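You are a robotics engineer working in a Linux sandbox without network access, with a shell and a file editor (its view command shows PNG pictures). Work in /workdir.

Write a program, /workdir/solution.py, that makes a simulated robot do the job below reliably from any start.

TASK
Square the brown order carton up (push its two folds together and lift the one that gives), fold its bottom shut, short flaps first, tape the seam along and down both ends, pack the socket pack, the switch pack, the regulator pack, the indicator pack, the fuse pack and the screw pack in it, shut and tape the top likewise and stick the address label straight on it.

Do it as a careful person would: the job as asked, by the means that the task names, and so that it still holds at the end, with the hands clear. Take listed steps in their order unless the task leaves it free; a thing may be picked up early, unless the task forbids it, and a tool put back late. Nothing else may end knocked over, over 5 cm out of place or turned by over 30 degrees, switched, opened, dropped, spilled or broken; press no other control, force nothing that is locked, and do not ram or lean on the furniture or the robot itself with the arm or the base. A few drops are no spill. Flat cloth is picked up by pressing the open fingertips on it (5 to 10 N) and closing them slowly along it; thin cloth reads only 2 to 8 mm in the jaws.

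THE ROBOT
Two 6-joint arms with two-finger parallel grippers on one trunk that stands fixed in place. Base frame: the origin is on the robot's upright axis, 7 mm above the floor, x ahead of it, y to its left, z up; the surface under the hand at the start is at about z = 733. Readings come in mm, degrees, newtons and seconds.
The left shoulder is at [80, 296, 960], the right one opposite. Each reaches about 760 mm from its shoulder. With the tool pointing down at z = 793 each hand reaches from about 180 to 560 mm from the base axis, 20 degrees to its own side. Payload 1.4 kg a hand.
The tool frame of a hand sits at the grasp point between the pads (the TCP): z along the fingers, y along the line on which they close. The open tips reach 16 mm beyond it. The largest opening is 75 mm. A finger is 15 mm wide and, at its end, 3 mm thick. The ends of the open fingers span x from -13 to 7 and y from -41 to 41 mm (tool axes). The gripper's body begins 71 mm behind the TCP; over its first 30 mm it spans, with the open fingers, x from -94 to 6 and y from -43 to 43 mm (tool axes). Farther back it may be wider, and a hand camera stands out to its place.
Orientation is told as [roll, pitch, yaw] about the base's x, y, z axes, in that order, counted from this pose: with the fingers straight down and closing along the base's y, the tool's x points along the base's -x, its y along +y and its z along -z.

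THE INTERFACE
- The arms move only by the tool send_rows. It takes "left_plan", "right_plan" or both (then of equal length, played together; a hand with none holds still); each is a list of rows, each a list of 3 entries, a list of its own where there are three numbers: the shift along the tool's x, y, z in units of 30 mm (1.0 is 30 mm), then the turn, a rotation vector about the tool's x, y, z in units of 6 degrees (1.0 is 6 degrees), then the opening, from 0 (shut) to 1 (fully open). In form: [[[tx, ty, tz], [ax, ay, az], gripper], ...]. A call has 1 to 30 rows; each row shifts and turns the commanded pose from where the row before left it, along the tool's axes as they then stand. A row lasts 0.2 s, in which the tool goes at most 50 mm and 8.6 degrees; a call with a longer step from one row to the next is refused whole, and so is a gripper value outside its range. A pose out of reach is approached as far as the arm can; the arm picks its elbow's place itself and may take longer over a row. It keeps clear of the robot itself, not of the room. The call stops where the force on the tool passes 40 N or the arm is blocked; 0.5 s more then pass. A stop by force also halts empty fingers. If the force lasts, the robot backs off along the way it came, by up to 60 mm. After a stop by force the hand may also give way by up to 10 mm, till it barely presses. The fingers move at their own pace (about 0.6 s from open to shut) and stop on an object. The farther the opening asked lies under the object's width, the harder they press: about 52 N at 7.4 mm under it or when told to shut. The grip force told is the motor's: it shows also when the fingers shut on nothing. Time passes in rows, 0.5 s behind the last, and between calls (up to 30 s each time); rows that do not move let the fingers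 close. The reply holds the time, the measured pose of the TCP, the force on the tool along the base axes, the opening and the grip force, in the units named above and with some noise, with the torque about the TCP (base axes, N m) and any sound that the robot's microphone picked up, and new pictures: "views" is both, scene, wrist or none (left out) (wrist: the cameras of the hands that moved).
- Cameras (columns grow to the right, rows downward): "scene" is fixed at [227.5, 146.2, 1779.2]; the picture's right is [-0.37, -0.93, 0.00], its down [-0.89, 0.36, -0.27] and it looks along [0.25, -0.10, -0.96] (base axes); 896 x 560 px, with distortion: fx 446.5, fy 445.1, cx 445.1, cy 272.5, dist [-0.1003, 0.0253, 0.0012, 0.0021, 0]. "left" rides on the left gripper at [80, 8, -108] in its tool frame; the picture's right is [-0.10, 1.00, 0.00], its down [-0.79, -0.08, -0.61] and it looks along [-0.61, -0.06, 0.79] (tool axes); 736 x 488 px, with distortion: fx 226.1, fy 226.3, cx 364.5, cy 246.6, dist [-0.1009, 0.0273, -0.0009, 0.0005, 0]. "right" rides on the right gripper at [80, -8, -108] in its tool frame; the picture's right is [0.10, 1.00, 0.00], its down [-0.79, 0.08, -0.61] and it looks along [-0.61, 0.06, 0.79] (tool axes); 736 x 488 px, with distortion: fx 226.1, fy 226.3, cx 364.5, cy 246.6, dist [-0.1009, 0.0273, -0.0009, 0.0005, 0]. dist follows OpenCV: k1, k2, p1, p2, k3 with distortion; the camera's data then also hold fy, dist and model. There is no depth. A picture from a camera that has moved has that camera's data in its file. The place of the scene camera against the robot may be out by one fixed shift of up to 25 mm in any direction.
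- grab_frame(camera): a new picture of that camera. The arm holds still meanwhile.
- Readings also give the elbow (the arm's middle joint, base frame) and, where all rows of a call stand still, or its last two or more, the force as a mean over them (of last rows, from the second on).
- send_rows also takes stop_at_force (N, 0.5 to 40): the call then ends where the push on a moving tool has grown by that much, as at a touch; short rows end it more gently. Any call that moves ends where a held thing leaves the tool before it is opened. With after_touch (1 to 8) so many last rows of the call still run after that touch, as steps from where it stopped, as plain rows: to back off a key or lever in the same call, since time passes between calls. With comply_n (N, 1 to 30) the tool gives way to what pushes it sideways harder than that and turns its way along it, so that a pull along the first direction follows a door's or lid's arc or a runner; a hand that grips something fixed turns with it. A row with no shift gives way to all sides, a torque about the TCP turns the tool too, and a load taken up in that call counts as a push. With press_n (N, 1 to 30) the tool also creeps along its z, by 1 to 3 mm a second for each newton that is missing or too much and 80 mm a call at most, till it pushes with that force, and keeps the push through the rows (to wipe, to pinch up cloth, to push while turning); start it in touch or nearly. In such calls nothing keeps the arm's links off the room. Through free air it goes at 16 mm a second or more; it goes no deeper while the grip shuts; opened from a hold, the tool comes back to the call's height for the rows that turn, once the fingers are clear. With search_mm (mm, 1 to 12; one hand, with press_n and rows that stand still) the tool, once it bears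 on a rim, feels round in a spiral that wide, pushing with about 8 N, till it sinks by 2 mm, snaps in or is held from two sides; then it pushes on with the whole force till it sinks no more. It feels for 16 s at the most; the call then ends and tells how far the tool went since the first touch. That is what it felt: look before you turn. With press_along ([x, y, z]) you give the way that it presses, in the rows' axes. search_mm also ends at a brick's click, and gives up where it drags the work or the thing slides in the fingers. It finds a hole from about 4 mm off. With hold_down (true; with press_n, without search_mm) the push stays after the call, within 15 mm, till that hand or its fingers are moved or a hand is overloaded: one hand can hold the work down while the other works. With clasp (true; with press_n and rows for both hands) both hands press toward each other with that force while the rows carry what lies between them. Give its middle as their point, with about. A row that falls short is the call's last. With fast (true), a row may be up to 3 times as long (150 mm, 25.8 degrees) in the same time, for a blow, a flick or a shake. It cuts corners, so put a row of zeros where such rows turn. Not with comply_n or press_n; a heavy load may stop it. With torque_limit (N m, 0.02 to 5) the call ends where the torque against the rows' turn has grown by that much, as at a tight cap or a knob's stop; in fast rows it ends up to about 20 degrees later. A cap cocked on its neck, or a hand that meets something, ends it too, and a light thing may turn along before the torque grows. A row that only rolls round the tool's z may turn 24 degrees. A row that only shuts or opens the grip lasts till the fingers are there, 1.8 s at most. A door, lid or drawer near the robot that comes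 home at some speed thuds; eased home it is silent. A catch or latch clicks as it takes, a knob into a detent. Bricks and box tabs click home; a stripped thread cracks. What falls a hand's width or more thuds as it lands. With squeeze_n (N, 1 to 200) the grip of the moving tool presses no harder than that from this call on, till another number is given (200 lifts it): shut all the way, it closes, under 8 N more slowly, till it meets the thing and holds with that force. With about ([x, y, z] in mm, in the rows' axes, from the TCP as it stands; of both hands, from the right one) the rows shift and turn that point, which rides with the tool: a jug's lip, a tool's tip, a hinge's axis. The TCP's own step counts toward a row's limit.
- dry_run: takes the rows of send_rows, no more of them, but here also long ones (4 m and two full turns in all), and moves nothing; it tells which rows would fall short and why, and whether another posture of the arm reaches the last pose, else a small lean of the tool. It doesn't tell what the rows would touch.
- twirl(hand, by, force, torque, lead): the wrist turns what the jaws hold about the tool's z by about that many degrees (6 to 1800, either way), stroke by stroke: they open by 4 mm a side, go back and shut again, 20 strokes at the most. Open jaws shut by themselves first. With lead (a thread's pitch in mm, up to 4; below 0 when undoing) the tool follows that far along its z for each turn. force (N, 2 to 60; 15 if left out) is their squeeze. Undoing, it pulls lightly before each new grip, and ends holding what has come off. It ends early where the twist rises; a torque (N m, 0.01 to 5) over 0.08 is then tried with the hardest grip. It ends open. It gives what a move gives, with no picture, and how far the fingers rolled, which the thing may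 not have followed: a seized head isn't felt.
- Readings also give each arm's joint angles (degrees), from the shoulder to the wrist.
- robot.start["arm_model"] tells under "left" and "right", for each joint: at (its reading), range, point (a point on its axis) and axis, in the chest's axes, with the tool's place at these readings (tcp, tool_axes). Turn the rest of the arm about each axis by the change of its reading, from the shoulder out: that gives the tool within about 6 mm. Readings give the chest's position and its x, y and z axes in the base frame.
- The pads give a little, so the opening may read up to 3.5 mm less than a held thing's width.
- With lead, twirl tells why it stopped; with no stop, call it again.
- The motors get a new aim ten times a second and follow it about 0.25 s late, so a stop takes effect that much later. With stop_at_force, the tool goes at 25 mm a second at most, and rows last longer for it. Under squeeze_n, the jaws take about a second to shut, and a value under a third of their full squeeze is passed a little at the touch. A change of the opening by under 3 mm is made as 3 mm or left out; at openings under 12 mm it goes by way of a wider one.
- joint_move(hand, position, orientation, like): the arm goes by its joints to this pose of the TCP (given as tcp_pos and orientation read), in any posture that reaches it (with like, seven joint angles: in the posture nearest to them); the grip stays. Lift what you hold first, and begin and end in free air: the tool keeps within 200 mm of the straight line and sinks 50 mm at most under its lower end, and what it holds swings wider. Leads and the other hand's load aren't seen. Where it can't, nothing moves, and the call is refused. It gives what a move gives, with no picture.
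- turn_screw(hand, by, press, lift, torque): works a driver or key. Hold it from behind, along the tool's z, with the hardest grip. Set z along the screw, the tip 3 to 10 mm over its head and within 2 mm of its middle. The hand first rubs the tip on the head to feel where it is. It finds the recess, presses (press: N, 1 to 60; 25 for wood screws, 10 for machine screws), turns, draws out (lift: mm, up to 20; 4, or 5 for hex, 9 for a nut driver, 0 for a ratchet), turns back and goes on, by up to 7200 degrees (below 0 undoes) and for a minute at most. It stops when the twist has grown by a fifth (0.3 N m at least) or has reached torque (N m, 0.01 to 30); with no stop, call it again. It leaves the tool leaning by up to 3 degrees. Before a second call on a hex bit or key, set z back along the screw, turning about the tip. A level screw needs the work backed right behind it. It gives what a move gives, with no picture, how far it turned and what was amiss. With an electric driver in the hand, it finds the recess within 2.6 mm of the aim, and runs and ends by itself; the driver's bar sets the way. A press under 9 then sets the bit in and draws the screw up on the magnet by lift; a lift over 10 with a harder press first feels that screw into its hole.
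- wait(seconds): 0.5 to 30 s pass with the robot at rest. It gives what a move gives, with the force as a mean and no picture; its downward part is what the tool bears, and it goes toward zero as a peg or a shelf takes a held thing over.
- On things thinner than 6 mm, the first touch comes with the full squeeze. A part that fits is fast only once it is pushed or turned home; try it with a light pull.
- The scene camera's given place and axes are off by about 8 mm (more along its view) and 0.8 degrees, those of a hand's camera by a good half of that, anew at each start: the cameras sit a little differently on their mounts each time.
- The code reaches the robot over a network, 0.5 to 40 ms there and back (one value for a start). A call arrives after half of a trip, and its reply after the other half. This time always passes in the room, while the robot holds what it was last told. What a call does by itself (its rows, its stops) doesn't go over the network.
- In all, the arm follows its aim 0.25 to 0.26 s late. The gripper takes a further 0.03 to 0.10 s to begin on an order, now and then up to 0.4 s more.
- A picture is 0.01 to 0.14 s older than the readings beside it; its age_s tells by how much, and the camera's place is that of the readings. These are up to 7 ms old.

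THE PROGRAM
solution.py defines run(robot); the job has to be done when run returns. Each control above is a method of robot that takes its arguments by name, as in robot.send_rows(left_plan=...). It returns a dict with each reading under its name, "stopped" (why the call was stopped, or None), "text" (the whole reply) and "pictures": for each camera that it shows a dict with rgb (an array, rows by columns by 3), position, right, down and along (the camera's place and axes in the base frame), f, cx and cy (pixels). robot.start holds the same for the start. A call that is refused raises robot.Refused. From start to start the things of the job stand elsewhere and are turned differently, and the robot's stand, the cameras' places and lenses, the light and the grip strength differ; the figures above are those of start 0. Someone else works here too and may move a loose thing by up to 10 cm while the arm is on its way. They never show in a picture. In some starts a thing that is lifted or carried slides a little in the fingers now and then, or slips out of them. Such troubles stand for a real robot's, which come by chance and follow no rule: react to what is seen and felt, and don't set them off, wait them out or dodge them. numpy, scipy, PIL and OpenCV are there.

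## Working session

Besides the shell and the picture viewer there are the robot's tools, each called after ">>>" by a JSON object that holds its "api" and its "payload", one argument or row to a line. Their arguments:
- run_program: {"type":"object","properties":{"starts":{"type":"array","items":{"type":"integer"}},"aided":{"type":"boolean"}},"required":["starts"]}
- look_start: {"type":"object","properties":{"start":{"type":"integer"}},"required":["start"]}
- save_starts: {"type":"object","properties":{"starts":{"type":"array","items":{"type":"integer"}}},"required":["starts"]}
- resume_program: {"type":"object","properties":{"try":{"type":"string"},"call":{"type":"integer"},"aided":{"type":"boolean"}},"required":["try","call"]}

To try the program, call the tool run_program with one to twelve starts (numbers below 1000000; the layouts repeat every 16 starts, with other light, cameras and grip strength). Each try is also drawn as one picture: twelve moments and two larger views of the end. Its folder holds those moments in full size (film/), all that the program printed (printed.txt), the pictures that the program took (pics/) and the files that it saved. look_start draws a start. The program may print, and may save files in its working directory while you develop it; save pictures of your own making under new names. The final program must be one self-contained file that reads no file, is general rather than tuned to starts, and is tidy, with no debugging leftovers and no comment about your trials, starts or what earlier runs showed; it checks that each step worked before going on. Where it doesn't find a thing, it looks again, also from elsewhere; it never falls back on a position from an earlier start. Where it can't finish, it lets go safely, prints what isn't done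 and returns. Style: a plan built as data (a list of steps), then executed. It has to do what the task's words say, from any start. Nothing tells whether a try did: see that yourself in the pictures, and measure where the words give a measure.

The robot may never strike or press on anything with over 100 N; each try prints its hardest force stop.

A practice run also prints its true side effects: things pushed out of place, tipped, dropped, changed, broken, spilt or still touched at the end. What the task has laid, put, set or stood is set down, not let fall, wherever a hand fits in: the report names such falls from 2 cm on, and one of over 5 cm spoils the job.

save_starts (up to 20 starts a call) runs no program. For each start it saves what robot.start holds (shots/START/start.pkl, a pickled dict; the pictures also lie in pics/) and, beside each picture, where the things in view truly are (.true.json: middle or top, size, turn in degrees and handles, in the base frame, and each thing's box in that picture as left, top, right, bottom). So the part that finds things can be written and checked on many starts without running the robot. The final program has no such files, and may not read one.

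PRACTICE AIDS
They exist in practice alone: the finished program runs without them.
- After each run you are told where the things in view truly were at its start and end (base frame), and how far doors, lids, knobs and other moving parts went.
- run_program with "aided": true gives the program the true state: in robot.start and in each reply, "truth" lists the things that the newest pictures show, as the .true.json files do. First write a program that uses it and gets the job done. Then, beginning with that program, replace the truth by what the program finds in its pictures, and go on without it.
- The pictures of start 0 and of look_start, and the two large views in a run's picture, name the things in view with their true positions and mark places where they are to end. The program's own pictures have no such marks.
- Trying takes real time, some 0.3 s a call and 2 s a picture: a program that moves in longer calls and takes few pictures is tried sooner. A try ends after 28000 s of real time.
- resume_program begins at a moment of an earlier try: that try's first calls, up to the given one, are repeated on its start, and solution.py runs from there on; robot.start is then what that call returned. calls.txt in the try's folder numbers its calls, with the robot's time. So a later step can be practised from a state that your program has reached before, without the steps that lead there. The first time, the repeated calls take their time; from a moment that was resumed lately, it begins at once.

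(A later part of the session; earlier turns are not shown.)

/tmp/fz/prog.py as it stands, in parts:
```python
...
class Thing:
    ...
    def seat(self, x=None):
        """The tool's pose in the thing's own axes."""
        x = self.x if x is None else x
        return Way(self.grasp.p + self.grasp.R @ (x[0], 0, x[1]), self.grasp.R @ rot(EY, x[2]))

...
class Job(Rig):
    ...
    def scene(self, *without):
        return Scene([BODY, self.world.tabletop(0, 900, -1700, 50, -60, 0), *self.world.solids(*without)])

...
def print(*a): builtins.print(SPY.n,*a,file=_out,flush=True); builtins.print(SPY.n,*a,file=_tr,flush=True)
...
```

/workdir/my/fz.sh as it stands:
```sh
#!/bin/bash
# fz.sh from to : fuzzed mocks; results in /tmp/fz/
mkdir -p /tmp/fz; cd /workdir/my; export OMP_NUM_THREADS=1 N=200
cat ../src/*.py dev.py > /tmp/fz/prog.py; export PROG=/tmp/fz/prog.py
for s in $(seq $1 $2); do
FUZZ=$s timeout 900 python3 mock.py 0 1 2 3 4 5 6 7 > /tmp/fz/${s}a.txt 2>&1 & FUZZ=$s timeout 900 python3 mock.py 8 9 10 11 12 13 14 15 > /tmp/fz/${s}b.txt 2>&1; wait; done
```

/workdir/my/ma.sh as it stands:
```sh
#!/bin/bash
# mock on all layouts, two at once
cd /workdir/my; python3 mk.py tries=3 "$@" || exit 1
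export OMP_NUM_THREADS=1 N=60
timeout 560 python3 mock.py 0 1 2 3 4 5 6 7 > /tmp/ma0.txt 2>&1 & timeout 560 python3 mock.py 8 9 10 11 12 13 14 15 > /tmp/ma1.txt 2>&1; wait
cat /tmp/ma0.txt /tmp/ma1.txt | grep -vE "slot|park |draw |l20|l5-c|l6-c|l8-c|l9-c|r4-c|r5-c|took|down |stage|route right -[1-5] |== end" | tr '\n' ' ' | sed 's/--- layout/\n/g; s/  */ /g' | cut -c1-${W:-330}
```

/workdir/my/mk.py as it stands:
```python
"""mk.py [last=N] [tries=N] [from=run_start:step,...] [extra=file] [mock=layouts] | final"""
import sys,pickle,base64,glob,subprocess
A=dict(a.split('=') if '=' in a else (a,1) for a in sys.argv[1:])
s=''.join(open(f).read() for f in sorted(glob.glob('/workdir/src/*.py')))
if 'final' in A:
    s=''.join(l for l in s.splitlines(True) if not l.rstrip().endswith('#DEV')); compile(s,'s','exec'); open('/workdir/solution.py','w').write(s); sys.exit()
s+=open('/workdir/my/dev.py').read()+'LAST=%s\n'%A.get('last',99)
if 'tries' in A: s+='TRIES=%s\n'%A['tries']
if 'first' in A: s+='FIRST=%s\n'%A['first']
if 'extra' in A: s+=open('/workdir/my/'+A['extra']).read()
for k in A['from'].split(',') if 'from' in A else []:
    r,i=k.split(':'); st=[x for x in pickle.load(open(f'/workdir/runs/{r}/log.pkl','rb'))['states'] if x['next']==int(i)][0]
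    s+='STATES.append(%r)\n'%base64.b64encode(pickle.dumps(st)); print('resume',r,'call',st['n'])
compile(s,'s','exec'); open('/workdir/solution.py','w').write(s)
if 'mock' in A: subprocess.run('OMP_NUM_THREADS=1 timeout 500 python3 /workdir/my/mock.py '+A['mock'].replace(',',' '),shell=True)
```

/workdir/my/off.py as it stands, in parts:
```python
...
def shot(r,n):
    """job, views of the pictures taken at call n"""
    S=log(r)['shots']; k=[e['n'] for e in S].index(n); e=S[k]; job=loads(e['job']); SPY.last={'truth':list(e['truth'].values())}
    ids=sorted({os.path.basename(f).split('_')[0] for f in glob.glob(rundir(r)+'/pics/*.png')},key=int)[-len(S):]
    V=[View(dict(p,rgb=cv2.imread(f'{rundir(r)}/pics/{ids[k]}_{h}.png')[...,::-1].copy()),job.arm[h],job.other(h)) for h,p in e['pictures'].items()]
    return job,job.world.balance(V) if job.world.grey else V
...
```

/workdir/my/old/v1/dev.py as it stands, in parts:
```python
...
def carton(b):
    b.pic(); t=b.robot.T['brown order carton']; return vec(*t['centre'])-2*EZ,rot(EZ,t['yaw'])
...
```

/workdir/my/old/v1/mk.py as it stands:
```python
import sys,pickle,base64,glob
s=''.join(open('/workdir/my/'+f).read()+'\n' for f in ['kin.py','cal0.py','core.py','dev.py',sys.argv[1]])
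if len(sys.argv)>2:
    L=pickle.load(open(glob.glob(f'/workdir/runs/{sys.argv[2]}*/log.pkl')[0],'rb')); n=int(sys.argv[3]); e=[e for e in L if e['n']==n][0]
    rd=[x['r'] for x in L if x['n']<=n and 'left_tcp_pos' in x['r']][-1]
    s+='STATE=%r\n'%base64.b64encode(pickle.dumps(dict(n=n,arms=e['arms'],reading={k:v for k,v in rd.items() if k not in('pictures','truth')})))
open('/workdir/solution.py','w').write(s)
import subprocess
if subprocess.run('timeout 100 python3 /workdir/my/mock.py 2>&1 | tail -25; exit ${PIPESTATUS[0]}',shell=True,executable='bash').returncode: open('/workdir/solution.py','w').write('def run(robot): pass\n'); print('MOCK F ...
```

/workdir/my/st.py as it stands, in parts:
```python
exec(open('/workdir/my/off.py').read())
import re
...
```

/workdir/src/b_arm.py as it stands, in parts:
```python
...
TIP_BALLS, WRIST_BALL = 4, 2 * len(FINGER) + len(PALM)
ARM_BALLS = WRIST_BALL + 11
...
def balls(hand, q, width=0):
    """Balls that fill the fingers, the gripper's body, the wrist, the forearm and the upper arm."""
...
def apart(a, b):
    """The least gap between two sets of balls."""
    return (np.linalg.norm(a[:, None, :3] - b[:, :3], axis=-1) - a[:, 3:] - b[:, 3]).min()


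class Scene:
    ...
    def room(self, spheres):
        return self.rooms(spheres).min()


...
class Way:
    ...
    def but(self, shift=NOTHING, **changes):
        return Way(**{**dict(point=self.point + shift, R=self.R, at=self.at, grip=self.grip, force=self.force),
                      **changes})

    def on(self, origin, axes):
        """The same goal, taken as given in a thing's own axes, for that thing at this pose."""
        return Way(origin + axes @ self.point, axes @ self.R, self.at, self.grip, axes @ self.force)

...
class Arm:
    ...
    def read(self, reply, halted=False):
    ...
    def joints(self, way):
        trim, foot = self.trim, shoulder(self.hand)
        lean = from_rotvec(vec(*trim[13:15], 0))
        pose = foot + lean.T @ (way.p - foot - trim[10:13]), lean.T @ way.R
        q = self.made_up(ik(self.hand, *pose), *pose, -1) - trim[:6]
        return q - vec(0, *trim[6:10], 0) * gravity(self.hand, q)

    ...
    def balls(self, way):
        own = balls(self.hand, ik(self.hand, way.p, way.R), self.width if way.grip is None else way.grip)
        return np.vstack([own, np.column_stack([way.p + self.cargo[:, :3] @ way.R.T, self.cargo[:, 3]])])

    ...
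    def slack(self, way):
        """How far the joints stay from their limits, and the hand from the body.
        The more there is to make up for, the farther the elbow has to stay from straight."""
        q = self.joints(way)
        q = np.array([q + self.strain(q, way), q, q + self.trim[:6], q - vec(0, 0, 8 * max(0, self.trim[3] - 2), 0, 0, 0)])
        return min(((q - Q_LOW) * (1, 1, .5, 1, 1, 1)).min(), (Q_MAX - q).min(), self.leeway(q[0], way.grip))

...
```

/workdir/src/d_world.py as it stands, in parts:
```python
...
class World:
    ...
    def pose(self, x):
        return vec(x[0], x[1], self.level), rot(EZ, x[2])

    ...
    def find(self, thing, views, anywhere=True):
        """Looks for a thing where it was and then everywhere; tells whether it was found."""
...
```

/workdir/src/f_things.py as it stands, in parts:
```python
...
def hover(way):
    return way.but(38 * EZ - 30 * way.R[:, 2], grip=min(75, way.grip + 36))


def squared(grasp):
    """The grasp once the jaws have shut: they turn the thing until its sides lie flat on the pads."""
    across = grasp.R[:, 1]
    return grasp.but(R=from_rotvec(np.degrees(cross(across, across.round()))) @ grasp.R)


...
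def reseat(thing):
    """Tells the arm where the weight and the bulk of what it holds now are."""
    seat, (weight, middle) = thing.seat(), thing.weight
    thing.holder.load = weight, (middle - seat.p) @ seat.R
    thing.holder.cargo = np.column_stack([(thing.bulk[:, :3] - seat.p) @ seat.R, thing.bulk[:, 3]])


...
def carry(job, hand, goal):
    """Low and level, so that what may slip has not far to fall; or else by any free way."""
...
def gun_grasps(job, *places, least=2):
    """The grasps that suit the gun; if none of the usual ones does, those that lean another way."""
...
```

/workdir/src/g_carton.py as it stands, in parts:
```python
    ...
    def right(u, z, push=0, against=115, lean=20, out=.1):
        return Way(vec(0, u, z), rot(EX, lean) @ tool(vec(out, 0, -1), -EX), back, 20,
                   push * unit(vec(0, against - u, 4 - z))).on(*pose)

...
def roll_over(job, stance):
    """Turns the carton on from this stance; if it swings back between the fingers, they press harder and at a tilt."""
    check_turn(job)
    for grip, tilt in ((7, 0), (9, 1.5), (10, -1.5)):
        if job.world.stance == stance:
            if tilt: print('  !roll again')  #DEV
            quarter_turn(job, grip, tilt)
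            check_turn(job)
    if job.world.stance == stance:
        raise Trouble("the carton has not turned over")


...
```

```bash
cd /workdir && sed -i 's/((7, 0), (9, 1.5), (10, -1.5))/((7, .5), (9, 1.5), (10, -1))/' src/g_carton.py && grep -n "(7, .5)" src/g_carton.py; grep -E "^ *(59[5-9]|60[0-5])\b" runs/102_start164/calls.txt | cut -c1-260; cat > /tmp/a.py <<'E'
exec(open('/workdir/my/off.py').read())
job,V=shot('102_start164',593); W=job.world; gun=W.gun
W.find(gun,V,False); print(gun.x,job.gun_home,W.feeder.x,W.carton.x,job.right.trim[:6]*10)
g=gun_grasps(job,job.gun_home,least=0)[0]; print(g.point,g.R[:,2]*100)
way=g.on(*gun.pose()); arm=job.right
gun.holder,gun.grasp,gun.source,gun.x=arm,squared(g),gun.x,np.zeros(3); reseat(gun); arm.goal=hover(way).but(grip=0); arm.width=22
def play(paths,**k):
    sc=job.scene()
    for i,w in enumerate(paths['right']):
        if i%2: continue
        q=arm.joints(w); b=arm.balls(w)
        print(i,w.p,q,'slack %.0f room %.0f own %.0f'%(arm.slack(w),sc.room(b),apart(b[ARM_BALLS:],b[WRIST_BALL:ARM_BALLS])),b[-1,:3])
job.play=play
try: carry(job,'right',hover(gun.seat().but(grip=0).on(*W.pose(job.gun_home))).but(grip=0))
except Trouble as t: print(t)
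E
python3 /tmp/a.py
```

```text
180:    for grip, tilt in ((7, .5), (9, 1.5), (10, -1)):
595 1403.9 s send_rows
596 1405.7 s send_rows
597 1411.6 s send_rows
598 1413.6 s send_rows
599 1414.3 s send_rows
600 1415.0 s send_rows
601 1415.8 s joint_move
602 1416.5 s joint_move
603 1422.0 s send_rows
604 1424.3 s send_rows
605 1425.0 s send_rows
[341 -317 -93] [424 -169 4] [540 -353 -10] [410 84 -7 92 90 90 90 90] [2 -1 2 22 10 66]
[30 0 24] [0 0 -100]
0 [339 -347 861] [-19 10 123 45 89 68] slack 40 room 34 own 99 [296 -548 882]
2 [344 -339 876] [-17 10 119 49 89 66] slack 37 room 38 own 99 [316 -543 897]
4 [354 -324 876] [-13 12 116 50 89 61] slack 36 room 32 own 99 [356 -529 897]
6 [364 -308 876] [-9 15 113 50 89 56] slack 36 room 24 own 98 [396 -511 897]
8 [374 -292 876] [-6 18 110 51 89 51] slack 35 room 24 own 98 [436 -489 897]
10 [384 -277 876] [-2 20 106 52 89 46] slack 34 room 24 own 99 [474 -462 897]
12 [394 -261 876] [1 23 102 53 89 41] slack 33 room 24 own 99 [510 -431 897]
14 [404 -245 876] [4 27 97 55 89 36] slack 31 room 24 own 99 [543 -397 897]
16 [414 -230 876] [7 30 92 56 89 30] slack 29 room 24 own 100 [574 -359 897]
18 [424 -214 876] [10 33 87 58 89 25] slack 28 room 24 own 101 [601 -318 897]
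20 [434 -198 876] [12 37 81 60 89 19] slack 25 room 24 own 102 [624 -276 897]
22 [444 -183 876] [15 40 75 63 89 13] slack 23 room 55 own 101 [644 -231 897]
24 [454 -167 876] [17 44 68 66 89 7] slack 20 room 45 own 100 [659 -186 897]
26 [454 -167 846] [17 46 72 60 89 7] slack 24 room 45 own 100 [659 -186 867]
```

```bash
cd /workdir && grep -n "find\|views\|shoot" my/mock.py | cut -c1-200
```

```text
23:    def _survey(W,views):
27:    World.survey=_survey; World.find=lambda *a,**k:True; World.balance=lambda s,v:v; holds=lambda *a:True; refine=lambda *a,**k:1; note=lambda *a:0; cover=lambda *a,**k:0; lies_inside=lambda *a:Tru
28:    Job.shoot=lambda s,*h:(s.pictures(h),list(h))[1]
```

```bash
cd /workdir && sed -i '28s/$/; World.tell_stance=lambda s,v:0/' my/mock.py && bash my/ma.sh 2>&1 | grep -v '^ *[0-9]* *$' | cut -c1-150; python3 my/mk.py && grep -n "^TRIES" solution.py && rm -rf my/old/src105 && cp -r src my/old/src105
```

```text
 0 6 !roll again 13 !roll again 14 !roll again 
 1 6 !roll again 13 !roll again 14 !roll again 
 2 6 !roll again 13 !roll again 14 !roll again 
 3 6 !roll again 13 !roll again 14 !roll again 
 4 6 !roll again 13 !roll again 14 !roll again 
 5 6 !roll again 9 !route right 0 (0, 3, 9, 1) [16, 16] [186 -196 1138] 13 !roll again 14 !roll again 
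 6 6 !roll again 13 !roll again 14 !roll again 
 7 6 !roll again 13 !roll again 14 !roll again 15 !near r6-carton -14 
 8 6 !roll again 13 !roll again 14 !roll again 23 !route left -3 (0, 2, 4, 1) [16, 16] [191 189 1141] 
 9 6 !roll again 13 !roll again 14 !roll again 
 10 6 !roll again 13 !roll again 14 !roll again 15 !route left 0 (0, 2, 12, 1) [14, 16] [186 219 1126] 
 11 6 !roll again 9 !route left -2 (0, 3, 4, 1) [14, 16] [214 180 1139] 13 !roll again 14 !roll again 
 12 6 !roll again 13 !roll again 14 !roll again 
 13 6 !roll again 9 !route right 0 (0, 6, 4, 1) [16, 16] [311 -48 905] 13 !roll again 14 !roll again 
 14 6 !roll again 13 !roll again 14 !roll again 
 15 6 !roll again 13 !roll again 13 !near r18-label feeder 1 14 !roll again 14 !near r18-label feeder 1 14 !route right 0 (0, 2, 4, 1) [1, 16] [200 -1
2292:TRIES = 6
```

```bash
cd /workdir && sed -i "s/if tilt: print('  !roll again')/if grip > 7: print('  !roll again')/" src/g_carton.py && python3 my/mk.py && grep -n "roll again" solution.py && rm -rf my/old/src105 && cp -r src my/old/src105; (nohup bash my/fz.sh 200 207 >/dev/null 2>&1 &)
```

```text
1892:            if grip > 7: print('  !roll again')  #DEV
```

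>>> {"api": "run_program", "payload": {
  "starts": [162,163,165,166,167,168,169,170,171,172,173,175],
  "aided": true
}}

```text
start 162: the program ran to its end; ended at 1361 s after 581 calls; force stops 0; side effects: none; picture: runs/106_start162/film.png
truly, at the start (base frame, mm): brown order carton middle [424.0, 123.0, 752.0], turned -97.0 degrees; socket pack middle [487.0, 476.0, 772.0], turned 13.0 degrees; brown order carton inside top [378.0, 129.0, 828.0], turned -97.0 degrees; switch pack middle [324.0, 330.0, 772.0], turned -52.0 degrees; regulator pack middle [586.0, 477.0, 771.0], turned 158.0 degrees; indicator pack middle [660.0, 334.0, 764.0], turned 102.0 degrees; fuse pack middle [452.0, 341.0, 766.0], turned -84.0 degrees; screw pack middle [613.0, 162.0, 765.0], turned -1.0 degrees; address label middle [439.0, -387.0, 825.0], turned -97.0 degrees; brown order carton back bottom flap middle [316.0, -15.0, 761.0], turned to 0.0 degrees (shut 90.0, open 0.0); brown order carton back wall middle [407.0, -26.0, 761.0], turned to 178.0 degrees (shut 90.0, open 0.0); brown order carton front bottom flap middle [334.0, 134.0, 752.0], turned to 0.0 degrees (shut 90.0, open 0.0); brown order carton left bottom flap middle [342.0, 168.0, 758.0], turned to 0.0 degrees (shut 90.0, open 0.0); brown order carton left wall middle [429.0, 158.0, 758.0], turned to 2.0 degrees (shut 90.0, open 0.0); brown order carton back top flap middle [497.0, -37.0, 761.0], turned to 0.0 degrees (shut 90.0, open 0.0); red tape gun middle [386.0, -230.0, 779.0], turned -7.0 degrees
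truly, at the end (base frame, mm): brown order carton middle [483.0, -2.0, 805.0], turned -96.0 degrees; address label middle [432.0, 9.0, 860.0], turned -6.0 degrees; label feeder middle [464.0, -390.0, 787.0], turned -97.0 degrees; red tape gun middle [384.0, -227.0, 779.0], turned -7.0 degrees; brown order carton left top flap middle [416.0, 76.0, 853.0], turned to 91.3 degrees (shut 90.0, open 0.0); brown order carton left wall middle [418.0, 114.0, 805.0], turned to 87.4 degrees (shut 90.0, open 0.0); brown order carton right top flap middle [397.0, -71.0, 853.0], turned to 91.4 degrees (shut 90.0, open 0.0); brown order carton right wall middle [395.0, -109.0, 805.0], turned to 87.4 degrees (shut 90.0, open 0.0); brown order carton back top flap middle [368.0, 3.0, 858.0], turned to 90.2 degrees (shut 90.0, open 0.0); brown order carton front top flap middle [445.0, 2.0, 858.0], turned to 90.1 degrees (shut 90.0, open 0.0); brown order carton back wall middle [330.0, 7.0, 805.0], turned to 92.6 degrees (shut 90.0, open 0.0)
truly, parts that move: brown order carton back bottom flap turns from 90 (shut) to 0 (open) degrees: 0 at the start, 0 to 90.4 on the way, 90 at the end; brown order carton back wall turns from 90 (shut) to 0 (open) degrees: 178 at the start, 45 to 178 on the way, 92.6 at the end; brown order carton front bottom flap turns from 90 (shut) to 0 (open) degrees: 0 at the start, 0 to 90.4 on the way, 90 at the end; brown order carton left bottom flap turns from 90 (shut) to 0 (open) degrees: 0 at the start, 0 to 151.6 on the way, 89.7 at the end; brown order carton left wall turns from 90 (shut) to 0 (open) degrees: 2 at the start, 2 to 135 on the way, 87.4 at the end; brown order carton back top flap turns from 90 (shut) to 0 (open) degrees: 0 at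 the start, -0.1 to 90.4 on the way, 90.2 at the end; brown order carton left top flap turns from 90 (shut) to 0 (open) degrees: 0 at the start, -1.5 to 150.8 on the way, 91.3 at the end; brown order carton front top flap turns from 90 (shut) to 0 (open) degrees: 0 at the start, 0 to 90.4 on the way, 90.1 at the end

start 163: the program ran to its end; ended at 1394 s after 590 calls; force stops 0; side effects: none; picture: runs/106_start163/film.png
truly, at the start (base frame, mm): brown order carton middle [412.0, 3.0, 742.0], turned -114.0 degrees; socket pack middle [319.0, 279.0, 762.0], turned 144.0 degrees; brown order carton inside top [369.0, 22.0, 818.0], turned -114.0 degrees; switch pack middle [273.0, 141.0, 762.0], turned 161.0 degrees; regulator pack middle [410.0, 267.0, 761.0], turned -109.0 degrees; indicator pack middle [453.0, 406.0, 754.0], turned -92.0 degrees; fuse pack middle [268.0, 378.0, 756.0], turned 94.0 degrees; screw pack middle [555.0, 176.0, 755.0], turned -34.0 degrees; address label middle [387.0, -479.0, 815.0], turned -94.0 degrees; brown order carton back bottom flap middle [268.0, -97.0, 751.0], turned to 0.0 degrees (shut 90.0, open 0.0); brown order carton front bottom flap middle [329.0, 40.0, 742.0], turned to 0.0 degrees (shut 90.0, open 0.0); brown order carton back wall middle [351.0, -134.0, 751.0], turned to 178.0 degrees (shut 90.0, open 0.0); brown order carton left bottom flap middle [346.0, 70.0, 748.0], turned to 0.0 degrees (shut 90.0, open 0.0); brown order carton left wall middle [426.0, 35.0, 748.0], turned to 2.0 degrees (shut 90.0, open 0.0); brown order carton back top flap middle [435.0, -171.0, 751.0], turned to 0.0 degrees (shut 90.0, open 0.0); brown order carton front top flap middle [496.0, -34.0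, 742.0], turned to 0.0 degrees (shut 90.0, open 0.0)
truly, at the end (base frame, mm): brown order carton middle [488.0, -7.0, 795.0], turned -98.0 degrees; address label middle [435.0, 5.0, 850.0], turned -8.0 degrees; label feeder middle [413.0, -481.0, 777.0], turned -94.0 degrees; red tape gun middle [498.0, -340.0, 769.0], turned -1.0 degrees; brown order carton right top flap middle [399.0, -73.0, 843.0], turned to 91.1 degrees (shut 90.0, open 0.0); brown order carton right wall middle [396.0, -111.0, 795.0], turned to 87.4 degrees (shut 90.0, open 0.0); brown order carton left top flap middle [423.0, 73.0, 843.0], turned to 91.5 degrees (shut 90.0, open 0.0); brown order carton left wall middle [427.0, 111.0, 795.0], turned to 87.4 degrees (shut 90.0, open 0.0); brown order carton front top flap middle [450.0, -2.0, 848.0], turned to 90.2 degrees (shut 90.0, open 0.0); brown order carton back top flap middle [372.0, 2.0, 848.0], turned to 90.2 degrees (shut 90.0, open 0.0); brown order carton back wall middle [335.0, 7.0, 795.0], turned to 92.6 degrees (shut 90.0, open 0.0)
truly, parts that move: brown order carton back bottom flap turns from 90 (shut) to 0 (open) degrees: 0 at the start, 0 to 90.4 on the way, 90 at the end; brown order carton front bottom flap turns from 90 (shut) to 0 (open) degrees: 0 at the start, 0 to 90.4 on the way, 90 at the end; brown order carton back wall turns from 90 (shut) to 0 (open) degrees: 178 at the start, 45 to 178 on the way, 92.6 at the end; brown order carton left bottom flap turns from 90 (shut) to 0 (open) degrees: 0 at the start, 0 to 151.5 on the way, 89.7 at the end; brown order carton left wall turns from 90 (shut) to 0 (open) degrees: 2 at the start, 2 to 135 on the way, 87.4 at the end; brown order carton back top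 flap turns from 90 (shut) to 0 (open) degrees: 0 at the start, 0 to 90.4 on the way, 90.2 at the end; brown order carton front top flap turns from 90 (shut) to 0 (open) degrees: 0 at the start, 0 to 90.4 on the way, 90.2 at the end; brown order carton left top flap turns from 90 (shut) to 0 (open) degrees: 0 at the start, -1.5 to 151.2 on the way, 91.5 at the end

start 165: the program ran to its end; ended at 1377 s after 579 calls; force stops 0; side effects: none; picture: runs/106_start165/film.png
truly, at the start (base frame, mm): brown order carton middle [426.0, 162.0, 750.0], turned -88.0 degrees; socket pack middle [473.0, 557.0, 770.0], turned 34.0 degrees; brown order carton inside top [379.0, 161.0, 826.0], turned -88.0 degrees; switch pack middle [337.0, 404.0, 770.0], turned -160.0 degrees; regulator pack middle [625.0, 460.0, 769.0], turned 81.0 degrees; indicator pack middle [448.0, 366.0, 762.0], turned -151.0 degrees; fuse pack middle [607.0, 355.0, 764.0], turned 84.0 degrees; screw pack middle [641.0, 280.0, 763.0], turned 57.0 degrees; address label middle [515.0, -336.0, 823.0], turned -105.0 degrees; brown order carton back bottom flap middle [339.0, 10.0, 759.0], turned to 0.0 degrees (shut 90.0, open 0.0); brown order carton right bottom flap middle [344.0, -25.0, 752.0], turned to -0.0 degrees (shut 90.0, open 0.0); brown order carton front bottom flap middle [335.0, 160.0, 750.0], turned to 0.0 degrees (shut 90.0, open 0.0); brown order carton left bottom flap middle [338.0, 195.0, 756.0], turned to 0.0 degrees (shut 90.0, open 0.0); brown order carton back wall middle [430.0, 13.0, 759.0], turned to 178.0 degrees (shut 90.0, open 0.0); brown order carton right wall middle [431.0, -23.0, 752.0], turned to 2.0 degrees (shut 90.0, open 0.0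); brown order carton left wall middle [425.0, 198.0, 756.0], turned to 2.0 degrees (shut 90.0, open 0.0)
truly, at the end (base frame, mm): brown order carton middle [510.0, 55.0, 803.0], turned -88.0 degrees; address label middle [458.0, 61.0, 858.0], turned 3.0 degrees; brown order carton left top flap middle [432.0, 122.0, 852.0], turned to 90.0 degrees (shut 90.0, open 0.0); brown order carton left wall middle [429.0, 160.0, 803.0], turned to 87.4 degrees (shut 90.0, open 0.0); label feeder middle [540.0, -343.0, 785.0], turned -105.0 degrees; brown order carton front top flap middle [472.0, 54.0, 856.0], turned to 90.2 degrees (shut 90.0, open 0.0); brown order carton back top flap middle [395.0, 44.0, 856.0], turned to 90.2 degrees (shut 90.0, open 0.0); brown order carton back wall middle [357.0, 42.0, 803.0], turned to 92.6 degrees (shut 90.0, open 0.0); brown order carton right wall middle [438.0, -63.0, 803.0], turned to 87.4 degrees (shut 90.0, open 0.0); brown order carton right top flap middle [435.0, -25.0, 850.0], turned to 92.5 degrees (shut 90.0, open 0.0); red tape gun middle [592.0, -125.0, 777.0], turned 15.0 degrees
truly, parts that move: brown order carton back bottom flap turns from 90 (shut) to 0 (open) degrees: 0 at the start, 0 to 90.4 on the way, 90 at the end; brown order carton right bottom flap turns from 90 (shut) to 0 (open) degrees: -0 at the start, -0 to 150.3 on the way, 89.7 at the end; brown order carton front bottom flap turns from 90 (shut) to 0 (open) degrees: 0 at the start, 0 to 90.4 on the way, 90 at the end; brown order carton left bottom flap turns from 90 (shut) to 0 (open) degrees: 0 at the start, 0 to 153.1 on the way, 89.7 at the end; brown order carton back wall turns from 90 (shut) to 0 (open) degrees: 178 at the start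, 45 to 178 on the way, 92.6 at the end; brown order carton right wall turns from 90 (shut) to 0 (open) degrees: 2 at the start, 2 to 135 on the way, 87.4 at the end; brown order carton left wall turns from 90 (shut) to 0 (open) degrees: 2 at the start, 2 to 135 on the way, 87.4 at the end; brown order carton left top flap turns from 90 (shut) to 0 (open) degrees: 0 at the start, -0.9 to 148.1 on the way, 90 at the end

start 166: the program ran to its end; ended at 1345 s after 829 calls; force stops 0; side effects: do carton left top is still touched; do carton right top is still touched; picture: runs/106_start166/film.png
truly, at the start (base frame, mm): brown order carton middle [427.0, 55.0, 744.0], turned -86.0 degrees; socket pack middle [499.0, 358.0, 765.0], turned -110.0 degrees; brown order carton inside top [380.0, 51.0, 821.0], turned -86.0 degrees; switch pack middle [389.0, 435.0, 765.0], turned -139.0 degrees; regulator pack middle [399.0, 272.0, 764.0], turned 33.0 degrees; indicator pack middle [494.0, 244.0, 757.0], turned -35.0 degrees; fuse pack middle [601.0, 265.0, 759.0], turned 12.0 degrees; screw pack middle [277.0, 410.0, 758.0], turned -1.0 degrees; address label middle [443.0, -443.0, 818.0], turned -88.0 degrees; brown order carton back bottom flap middle [346.0, -101.0, 753.0], turned to 0.0 degrees (shut 90.0, open 0.0); brown order carton front bottom flap middle [336.0, 48.0, 744.0], turned to 0.0 degrees (shut 90.0, open 0.0); brown order carton right bottom flap middle [353.0, -136.0, 747.0], turned to -0.0 degrees (shut 90.0, open 0.0); brown order carton left bottom flap middle [338.0, 84.0, 751.0], turned to 0.0 degrees (shut 90.0, open 0.0); brown order carton back wall middle [437.0, -95.0, 753.0], turned to 178.0 degrees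 (shut 90.0, open 0.0); brown order carton left wall middle [425.0, 90.0, 751.0], turned to 2.0 degrees (shut 90.0, open 0.0); brown order carton back top flap middle [529.0, -89.0, 753.0], turned to 0.0 degrees (shut 90.0, open 0.0)
truly, at the end (base frame, mm): brown order carton middle [497.0, 17.0, 797.0], turned -90.0 degrees; socket pack middle [465.0, 48.0, 771.0], turned -90.0 degrees; fuse pack middle [465.0, 20.0, 809.0], turned -88.0 degrees; address label middle [443.0, -443.0, 818.0], turned -88.0 degrees; brown order carton right top flap middle [420.0, -96.0, 885.0], turned to 2.3 degrees (shut 90.0, open 0.0); brown order carton left top flap middle [421.0, 124.0, 885.0], turned to 2.5 degrees (shut 90.0, open 0.0); brown order carton right wall middle [420.0, -98.0, 798.0], turned to 87.4 degrees (shut 90.0, open 0.0); brown order carton left wall middle [421.0, 126.0, 798.0], turned to 87.4 degrees (shut 90.0, open 0.0); brown order carton back top flap middle [348.0, 11.0, 889.0], turned to 6.3 degrees (shut 90.0, open 0.0); brown order carton front top flap middle [497.0, 17.0, 889.0], turned to 0.5 degrees (shut 90.0, open 0.0); brown order carton right bottom flap middle [418.0, -60.0, 748.0], turned to 89.7 degrees (shut 90.0, open 0.0); brown order carton left bottom flap middle [422.0, 88.0, 748.0], turned to 89.7 degrees (shut 90.0, open 0.0); brown order carton back wall middle [344.0, 11.0, 798.0], turned to 92.6 degrees (shut 90.0, open 0.0); label feeder middle [469.0, -442.0, 780.0], turned -88.0 degrees; carton leaflet middle [788.0, 28.0, 875.0], turned -86.0 degrees; red tape gun middle [628.0, -388.0, 772.0], turned -71.0 degrees
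truly, parts that move: brown order carton back bottom flap turns from 90 (shut) to 0 (open) degrees: 0 at the start, 0 to 90.4 on the way, 90.2 at the end; brown order carton front bottom flap turns from 90 (shut) to 0 (open) degrees: 0 at the start, 0 to 90.4 on the way, 89.9 at the end; brown order carton right bottom flap turns from 90 (shut) to 0 (open) degrees: -0 at the start, -0 to 152.6 on the way, 89.7 at the end; brown order carton left bottom flap turns from 90 (shut) to 0 (open) degrees: 0 at the start, 0 to 154.7 on the way, 89.7 at the end; brown order carton back wall turns from 90 (shut) to 0 (open) degrees: 178 at the start, 45 to 178 on the way, 92.6 at the end; brown order carton left wall turns from 90 (shut) to 0 (open) degrees: 2 at the start, 2 to 135 on the way, 87.4 at the end; brown order carton back top flap turns from 90 (shut) to 0 (open) degrees: 0 at the start, -0.2 to 7.8 on the way, 6.3 at the end; brown order carton right top flap turns from 90 (shut) to 0 (open) degrees: -0 at the start, -0 to 2.3 on the way, 2.3 at the end

start 167: the program ran to its end; ended at 1431 s after 584 calls; force stops 0; side effects: none; picture: runs/106_start167/film.png
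truly, at the start (base frame, mm): brown order carton middle [314.0, 146.0, 734.0], turned -55.0 degrees; socket pack middle [158.0, 512.0, 754.0], turned -73.0 degrees; brown order carton inside top [276.0, 119.0, 811.0], turned -55.0 degrees; switch pack middle [406.0, 405.0, 754.0], turned -135.0 degrees; regulator pack middle [310.0, 585.0, 753.0], turned 178.0 degrees; indicator pack middle [225.0, 329.0, 746.0], turned -134.0 degrees; fuse pack middle [532.0, 191.0, 748.0], turned 92.0 degrees; screw pack middle [502.0, 482.0, 747.0], turned 4.0 degrees; address label middle [589.0, -313.0, 808.0], turned -112.0 degrees; brown order carton back bottom flap middle [327.0, -29.0, 743.0], turned to 0.0 degrees (shut 90.0, open 0.0); brown order carton front bottom flap middle [240.0, 93.0, 734.0], turned to 0.0 degrees (shut 90.0, open 0.0); brown order carton left bottom flap middle [222.0, 124.0, 741.0], turned to 0.0 degrees (shut 90.0, open 0.0); brown order carton back wall middle [401.0, 24.0, 743.0], turned to 178.0 degrees (shut 90.0, open 0.0); brown order carton left wall middle [294.0, 175.0, 741.0], turned to 2.0 degrees (shut 90.0, open 0.0); brown order carton left top flap middle [365.0, 225.0, 741.0], turned to 0.0 degrees (shut 90.0, open 0.0); brown order carton back top flap middle [475.0, 77.0, 743.0], turned to 0.0 degrees (shut 90.0, open 0.0)
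truly, at the end (base frame, mm): brown order carton middle [488.0, 113.0, 787.0], turned -97.0 degrees; address label middle [436.0, 121.0, 842.0], turned -8.0 degrees; brown order carton left top flap middle [421.0, 192.0, 835.0], turned to 91.9 degrees (shut 90.0, open 0.0); brown order carton left wall middle [424.0, 230.0, 787.0], turned to 87.4 degrees (shut 90.0, open 0.0); brown order carton back top flap middle [372.0, 121.0, 840.0], turned to 90.2 degrees (shut 90.0, open 0.0); brown order carton front top flap middle [450.0, 118.0, 840.0], turned to 90.3 degrees (shut 90.0, open 0.0); label feeder middle [613.0, -323.0, 770.0], turned -112.0 degrees; brown order carton back wall middle [334.0, 125.0, 787.0], turned to 92.6 degrees (shut 90.0, open 0.0); brown order carton right top flap middle [400.0, 46.0, 836.0], turned to 90.3 degrees (shut 90.0, open 0.0); red tape gun middle [493.0, -117.0, 761.0], turned 6.0 degrees; brown order carton right wall middle [397.0, 8.0, 787.0], turned to 87.4 degrees (shut 90.0, open 0.0); carton leaflet middle [727.0, 180.0, 865.0], turned -82.0 degrees
truly, parts that move: brown order carton back bottom flap turns from 90 (shut) to 0 (open) degrees: 0 at the start, 0 to 90.4 on the way, 90 at the end; brown order carton front bottom flap turns from 90 (shut) to 0 (open) degrees: 0 at the start, 0 to 90.4 on the way, 90.2 at the end; brown order carton left bottom flap turns from 90 (shut) to 0 (open) degrees: 0 at the start, 0 to 151.3 on the way, 89.7 at the end; brown order carton back wall turns from 90 (shut) to 0 (open) degrees: 178 at the start, 45 to 178 on the way, 92.6 at the end; brown order carton left wall turns from 90 (shut) to 0 (open) degrees: 2 at the start, 2 to 135 on the way, 87.4 at the end; brown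 order carton left top flap turns from 90 (shut) to 0 (open) degrees: 0 at the start, -1.5 to 151.7 on the way, 91.9 at the end; brown order carton back top flap turns from 90 (shut) to 0 (open) degrees: 0 at the start, -0.1 to 90.3 on the way, 90.2 at the end; brown order carton front top flap turns from 90 (shut) to 0 (open) degrees: 0 at the start, 0 to 90.4 on the way, 90.3 at the end

start 168: the program ran to its end; ended at 1296 s after 552 calls; force stops 0; side effects: none; picture: runs/106_start168/film.png
truly, at the start (base frame, mm): brown order carton middle [393.0, 168.0, 751.0], turned -67.0 degrees; socket pack middle [450.0, 486.0, 771.0], turned -56.0 degrees; brown order carton inside top [349.0, 149.0, 827.0], turned -67.0 degrees; switch pack middle [317.0, 369.0, 771.0], turned -98.0 degrees; regulator pack middle [627.0, 375.0, 770.0], turned -23.0 degrees; indicator pack middle [718.0, 209.0, 763.0], turned 36.0 degrees; fuse pack middle [604.0, 243.0, 765.0], turned -67.0 degrees; screw pack middle [532.0, 324.0, 764.0], turned 2.0 degrees; address label middle [369.0, -438.0, 824.0], turned -90.0 degrees; brown order carton back bottom flap middle [368.0, -6.0, 760.0], turned to 0.0 degrees (shut 90.0, open 0.0); brown order carton left bottom flap middle [298.0, 165.0, 757.0], turned to 0.0 degrees (shut 90.0, open 0.0); brown order carton left wall middle [379.0, 200.0, 757.0], turned to 2.0 degrees (shut 90.0, open 0.0); brown order carton front bottom flap middle [309.0, 132.0, 751.0], turned to 0.0 degrees (shut 90.0, open 0.0); brown order carton left top flap middle [459.0, 235.0, 757.0], turned to 0.0 degrees (shut 90.0, open 0.0); brown order carton back wall middle [452.0, 30.0, 760.0], turned to 178.0 degrees (shut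 90.0, open 0.0); brown order carton front top flap middle [476.0, 204.0, 751.0], turned to 0.0 degrees (shut 90.0, open 0.0)
truly, at the end (base frame, mm): brown order carton middle [485.0, 4.0, 804.0], turned -95.0 degrees; address label middle [436.0, 5.0, 859.0], turned -5.0 degrees; label feeder middle [395.0, -439.0, 786.0], turned -90.0 degrees; red tape gun middle [412.0, -267.0, 778.0], turned -13.0 degrees; brown order carton left top flap middle [417.0, 80.0, 853.0], turned to 90.8 degrees (shut 90.0, open 0.0); brown order carton left wall middle [418.0, 118.0, 804.0], turned to 87.4 degrees (shut 90.0, open 0.0); brown order carton right top flap middle [401.0, -67.0, 852.0], turned to 91.2 degrees (shut 90.0, open 0.0); brown order carton right wall middle [399.0, -105.0, 804.0], turned to 87.4 degrees (shut 90.0, open 0.0); brown order carton back top flap middle [370.0, 7.0, 857.0], turned to 90.2 degrees (shut 90.0, open 0.0); brown order carton front top flap middle [447.0, 7.0, 857.0], turned to 90.3 degrees (shut 90.0, open 0.0); brown order carton back wall middle [332.0, 10.0, 804.0], turned to 92.6 degrees (shut 90.0, open 0.0)
truly, parts that move: brown order carton back bottom flap turns from 90 (shut) to 0 (open) degrees: 0 at the start, 0 to 90.4 on the way, 90 at the end; brown order carton left bottom flap turns from 90 (shut) to 0 (open) degrees: 0 at the start, 0 to 152.2 on the way, 89.7 at the end; brown order carton left wall turns from 90 (shut) to 0 (open) degrees: 2 at the start, 2 to 135 on the way, 87.4 at the end; brown order carton front bottom flap turns from 90 (shut) to 0 (open) degrees: 0 at the start, 0 to 90.4 on the way, 90 at the end; brown order carton left top flap turns from 90 (shut) to 0 (open) degrees: 0 at the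 start, -1.5 to 150.1 on the way, 90.8 at the end; brown order carton back wall turns from 90 (shut) to 0 (open) degrees: 178 at the start, 45 to 178 on the way, 92.6 at the end; brown order carton front top flap turns from 90 (shut) to 0 (open) degrees: 0 at the start, 0 to 90.3 on the way, 90.3 at the end; brown order carton right bottom flap turns from 90 (shut) to 0 (open) degrees: -0 at the start, -0 to 150.9 on the way, 89.7 at the end

start 169: the program ran to its end; ended at 1404 s after 630 calls; force stops 0; side effects: none; picture: runs/106_start169/film.png
truly, at the start (base frame, mm): brown order carton middle [393.0, 2.0, 735.0], turned -93.0 degrees; socket pack middle [305.0, 208.0, 755.0], turned -88.0 degrees; brown order carton inside top [346.0, 5.0, 811.0], turned -93.0 degrees; switch pack middle [317.0, 401.0, 755.0], turned 124.0 degrees; regulator pack middle [598.0, 79.0, 754.0], turned 57.0 degrees; indicator pack middle [490.0, 281.0, 747.0], turned 145.0 degrees; fuse pack middle [420.0, 174.0, 749.0], turned -61.0 degrees; screw pack middle [608.0, 161.0, 748.0], turned -24.0 degrees; address label middle [438.0, -506.0, 808.0], turned -93.0 degrees; brown order carton back bottom flap middle [293.0, -142.0, 744.0], turned to 0.0 degrees (shut 90.0, open 0.0); brown order carton left wall middle [395.0, 37.0, 741.0], turned to 2.0 degrees (shut 90.0, open 0.0); brown order carton left bottom flap middle [308.0, 42.0, 741.0], turned to 0.0 degrees (shut 90.0, open 0.0); brown order carton front bottom flap middle [302.0, 7.0, 735.0], turned to 0.0 degrees (shut 90.0, open 0.0); brown order carton left top flap middle [482.0, 32.0, 741.0], turned to 0.0 degrees (shut 90.0, open 0.0); brown order carton back wall middle [384.0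, -148.0, 744.0], turned to 178.0 degrees (shut 90.0, open 0.0); brown order carton front top flap middle [484.0, -3.0, 735.0], turned to 0.0 degrees (shut 90.0, open 0.0)
truly, at the end (base frame, mm): brown order carton middle [485.0, -1.0, 788.0], turned -96.0 degrees; address label middle [438.0, -506.0, 808.0], turned -93.0 degrees; red tape gun middle [635.0, -403.0, 762.0], turned -71.0 degrees; label feeder middle [464.0, -508.0, 770.0], turned -93.0 degrees; carton leaflet middle [772.0, -95.0, 866.0], turned -93.0 degrees; brown order carton right wall middle [397.0, -108.0, 788.0], turned to 87.5 degrees (shut 90.0, open 0.0); brown order carton right top flap middle [399.0, -70.0, 835.0], turned to 93.5 degrees (shut 90.0, open 0.0); brown order carton front top flap middle [447.0, 3.0, 841.0], turned to 89.7 degrees (shut 90.0, open 0.0); brown order carton back top flap middle [370.0, 5.0, 841.0], turned to 90.2 degrees (shut 90.0, open 0.0)
truly, parts that move: brown order carton back bottom flap turns from 90 (shut) to 0 (open) degrees: 0 at the start, 0 to 90.4 on the way, 90 at the end; brown order carton left wall turns from 90 (shut) to 0 (open) degrees: 2 at the start, 2 to 135 on the way, 87.5 at the end; brown order carton left bottom flap turns from 90 (shut) to 0 (open) degrees: 0 at the start, 0 to 148.7 on the way, 89.7 at the end; brown order carton front bottom flap turns from 90 (shut) to 0 (open) degrees: 0 at the start, 0 to 90.4 on the way, 90 at the end; brown order carton left top flap turns from 90 (shut) to 0 (open) degrees: 0 at the start, -1.5 to 133.5 on the way, 89.9 at the end; brown order carton back wall turns from 90 (shut) to 0 (open) degrees: 178 at the start, 45 to 178 on the way, 92.5 at the end; brown order carton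 front top flap turns from 90 (shut) to 0 (open) degrees: 0 at the start, 0 to 90.3 on the way, 89.7 at the end; brown order carton back top flap turns from 90 (shut) to 0 (open) degrees: 0 at the start, 0 to 90.4 on the way, 90.2 at the end

start 170: the program ran to its end; ended at 1456 s after 621 calls; force stops 0; side effects: none; picture: runs/106_start170/film.png
truly, at the start (base frame, mm): brown order carton middle [489.0, 69.0, 736.0], turned -88.0 degrees; socket pack middle [602.0, 272.0, 756.0], turned 158.0 degrees; brown order carton inside top [442.0, 67.0, 813.0], turned -88.0 degrees; switch pack middle [410.0, 289.0, 756.0], turned -162.0 degrees; regulator pack middle [705.0, 265.0, 755.0], turned -99.0 degrees; indicator pack middle [496.0, 355.0, 748.0], turned 168.0 degrees; fuse pack middle [696.0, 123.0, 750.0], turned -18.0 degrees; screw pack middle [704.0, 338.0, 749.0], turned 59.0 degrees; address label middle [525.0, -463.0, 810.0], turned -125.0 degrees; brown order carton back bottom flap middle [404.0, -84.0, 745.0], turned to 0.0 degrees (shut 90.0, open 0.0); brown order carton front bottom flap middle [397.0, 65.0, 736.0], turned to 0.0 degrees (shut 90.0, open 0.0); brown order carton left bottom flap middle [400.0, 101.0, 743.0], turned to 0.0 degrees (shut 90.0, open 0.0); brown order carton back wall middle [495.0, -81.0, 745.0], turned to 178.0 degrees (shut 90.0, open 0.0); brown order carton left wall middle [487.0, 104.0, 743.0], turned to 2.0 degrees (shut 90.0, open 0.0); brown order carton left top flap middle [575.0, 108.0, 743.0], turned to 0.0 degrees (shut 90.0, open 0.0); brown order carton back top flap middle [586.0, -77.0, 745.0], turned to 0.0 degrees (shut 90.0, open 0.0)
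truly, at the end (base frame, mm): brown order carton middle [502.0, 5.0, 789.0], turned -91.0 degrees; address label middle [450.0, 5.0, 844.0], turned -1.0 degrees; label feeder middle [547.0, -478.0, 772.0], turned -125.0 degrees; brown order carton left top flap middle [427.0, 76.0, 839.0], turned to 90.1 degrees (shut 90.0, open 0.0); brown order carton left wall middle [426.0, 114.0, 789.0], turned to 87.4 degrees (shut 90.0, open 0.0); brown order carton right top flap middle [423.0, -71.0, 837.0], turned to 93.1 degrees (shut 90.0, open 0.0); brown order carton right wall middle [424.0, -110.0, 789.0], turned to 87.4 degrees (shut 90.0, open 0.0); red tape gun middle [594.0, -274.0, 763.0], turned 3.0 degrees; brown order carton back top flap middle [386.0, -1.0, 842.0], turned to 90.3 degrees (shut 90.0, open 0.0); brown order carton front top flap middle [464.0, 5.0, 842.0], turned to 90.3 degrees (shut 90.0, open 0.0); brown order carton back wall middle [348.0, 0.0, 789.0], turned to 92.6 degrees (shut 90.0, open 0.0)
truly, parts that move: brown order carton back bottom flap turns from 90 (shut) to 0 (open) degrees: 0 at the start, 0 to 90.4 on the way, 90 at the end; brown order carton front bottom flap turns from 90 (shut) to 0 (open) degrees: 0 at the start, 0 to 90.4 on the way, 90 at the end; brown order carton left bottom flap turns from 90 (shut) to 0 (open) degrees: 0 at the start, 0 to 151.5 on the way, 89.7 at the end; brown order carton back wall turns from 90 (shut) to 0 (open) degrees: 178 at the start, 45 to 178 on the way, 92.6 at the end; brown order carton left wall turns from 90 (shut) to 0 (open) degrees: 2 at the start, 2 to 135 on the way, 87.4 at the end; brown order carton left top flap turns from 90 (shut) to 0 (open) degrees: 0 at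 the start, -1 to 148.7 on the way, 90.1 at the end; brown order carton back top flap turns from 90 (shut) to 0 (open) degrees: 0 at the start, 0 to 90.4 on the way, 90.3 at the end; brown order carton front top flap turns from 90 (shut) to 0 (open) degrees: 0 at the start, 0 to 90.4 on the way, 90.3 at the end

start 171: the program ran to its end; ended at 1360 s after 566 calls; force stops 0; side effects: none; picture: runs/106_start171/film.png
truly, at the start (base frame, mm): socket pack middle [505.0, 566.0, 769.0], turned -94.0 degrees; brown order carton inside top [486.0, 242.0, 826.0], turned -89.0 degrees; switch pack middle [380.0, 609.0, 769.0], turned 8.0 degrees; regulator pack middle [670.0, 584.0, 768.0], turned 17.0 degrees; indicator pack middle [365.0, 399.0, 761.0], turned -156.0 degrees; fuse pack middle [399.0, 498.0, 763.0], turned 171.0 degrees; screw pack middle [717.0, 488.0, 762.0], turned -83.0 degrees; address label middle [726.0, -303.0, 823.0], turned -110.0 degrees; brown order carton back bottom flap middle [443.0, 92.0, 758.0], turned to 0.0 degrees (shut 90.0, open 0.0); brown order carton right bottom flap middle [447.0, 57.0, 752.0], turned to -0.0 degrees (shut 90.0, open 0.0); brown order carton left bottom flap middle [445.0, 277.0, 756.0], turned to 0.0 degrees (shut 90.0, open 0.0); brown order carton front bottom flap middle [442.0, 242.0, 749.0], turned to 0.0 degrees (shut 90.0, open 0.0); brown order carton back wall middle [534.0, 93.0, 758.0], turned to 178.0 degrees (shut 90.0, open 0.0); brown order carton right wall middle [535.0, 57.0, 752.0], turned to 2.0 degrees (shut 90.0, open 0.0); brown order carton left wall middle [533.0, 278.0, 756.0], turned to 2.0 degrees (shut 90.0, open 0.0); brown order carton right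 top flap middle [622.0, 58.0, 752.0], turned to -0.0 degrees (shut 90.0, open 0.0)
truly, at the end (base frame, mm): brown order carton middle [538.0, 83.0, 802.0], turned -92.0 degrees; regulator pack middle [431.0, 86.0, 772.0], turned 178.0 degrees; address label middle [486.0, 83.0, 857.0], turned -2.0 degrees; brown order carton left top flap middle [465.0, 156.0, 851.0], turned to 91.3 degrees (shut 90.0, open 0.0); brown order carton left wall middle [465.0, 194.0, 802.0], turned to 87.4 degrees (shut 90.0, open 0.0); brown order carton back top flap middle [422.0, 81.0, 855.0], turned to 90.2 degrees (shut 90.0, open 0.0); brown order carton front top flap middle [499.0, 84.0, 855.0], turned to 90.3 degrees (shut 90.0, open 0.0); brown order carton back wall middle [384.0, 82.0, 802.0], turned to 92.6 degrees (shut 90.0, open 0.0); brown order carton right top flap middle [456.0, 9.0, 850.0], turned to 91.7 degrees (shut 90.0, open 0.0); brown order carton right wall middle [456.0, -29.0, 802.0], turned to 87.4 degrees (shut 90.0, open 0.0); red tape gun middle [608.0, -109.0, 776.0], turned 21.0 degrees; label feeder middle [751.0, -312.0, 785.0], turned -110.0 degrees
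truly, parts that move: brown order carton back bottom flap turns from 90 (shut) to 0 (open) degrees: 0 at the start, 0 to 90.3 on the way, 90 at the end; brown order carton right bottom flap turns from 90 (shut) to 0 (open) degrees: -0 at the start, -0 to 149.4 on the way, 89.7 at the end; brown order carton left bottom flap turns from 90 (shut) to 0 (open) degrees: 0 at the start, 0 to 150.1 on the way, 89.7 at the end; brown order carton front bottom flap turns from 90 (shut) to 0 (open) degrees: 0 at the start, 0 to 90.4 on the way, 90 at the end; brown order carton back wall turns from 90 (shut) to 0 (open) degrees: 178 at the start, 45 to 178 on the way, 92.6 at the end; brown order carton right wall turns from 90 (shut) to 0 (open) degrees: 2 at the start, 2 to 135 on the way, 87.4 at the end; brown order carton left wall turns from 90 (shut) to 0 (open) degrees: 2 at the start, 2 to 135 on the way, 87.4 at the end; brown order carton right top flap turns from 90 (shut) to 0 (open) degrees: -0 at the start, -0 to 151.6 on the way, 91.7 at the end

start 172: the program ran to its end; ended at 1361 s after 568 calls; force stops 0; side effects: none; picture: runs/106_start172/film.png
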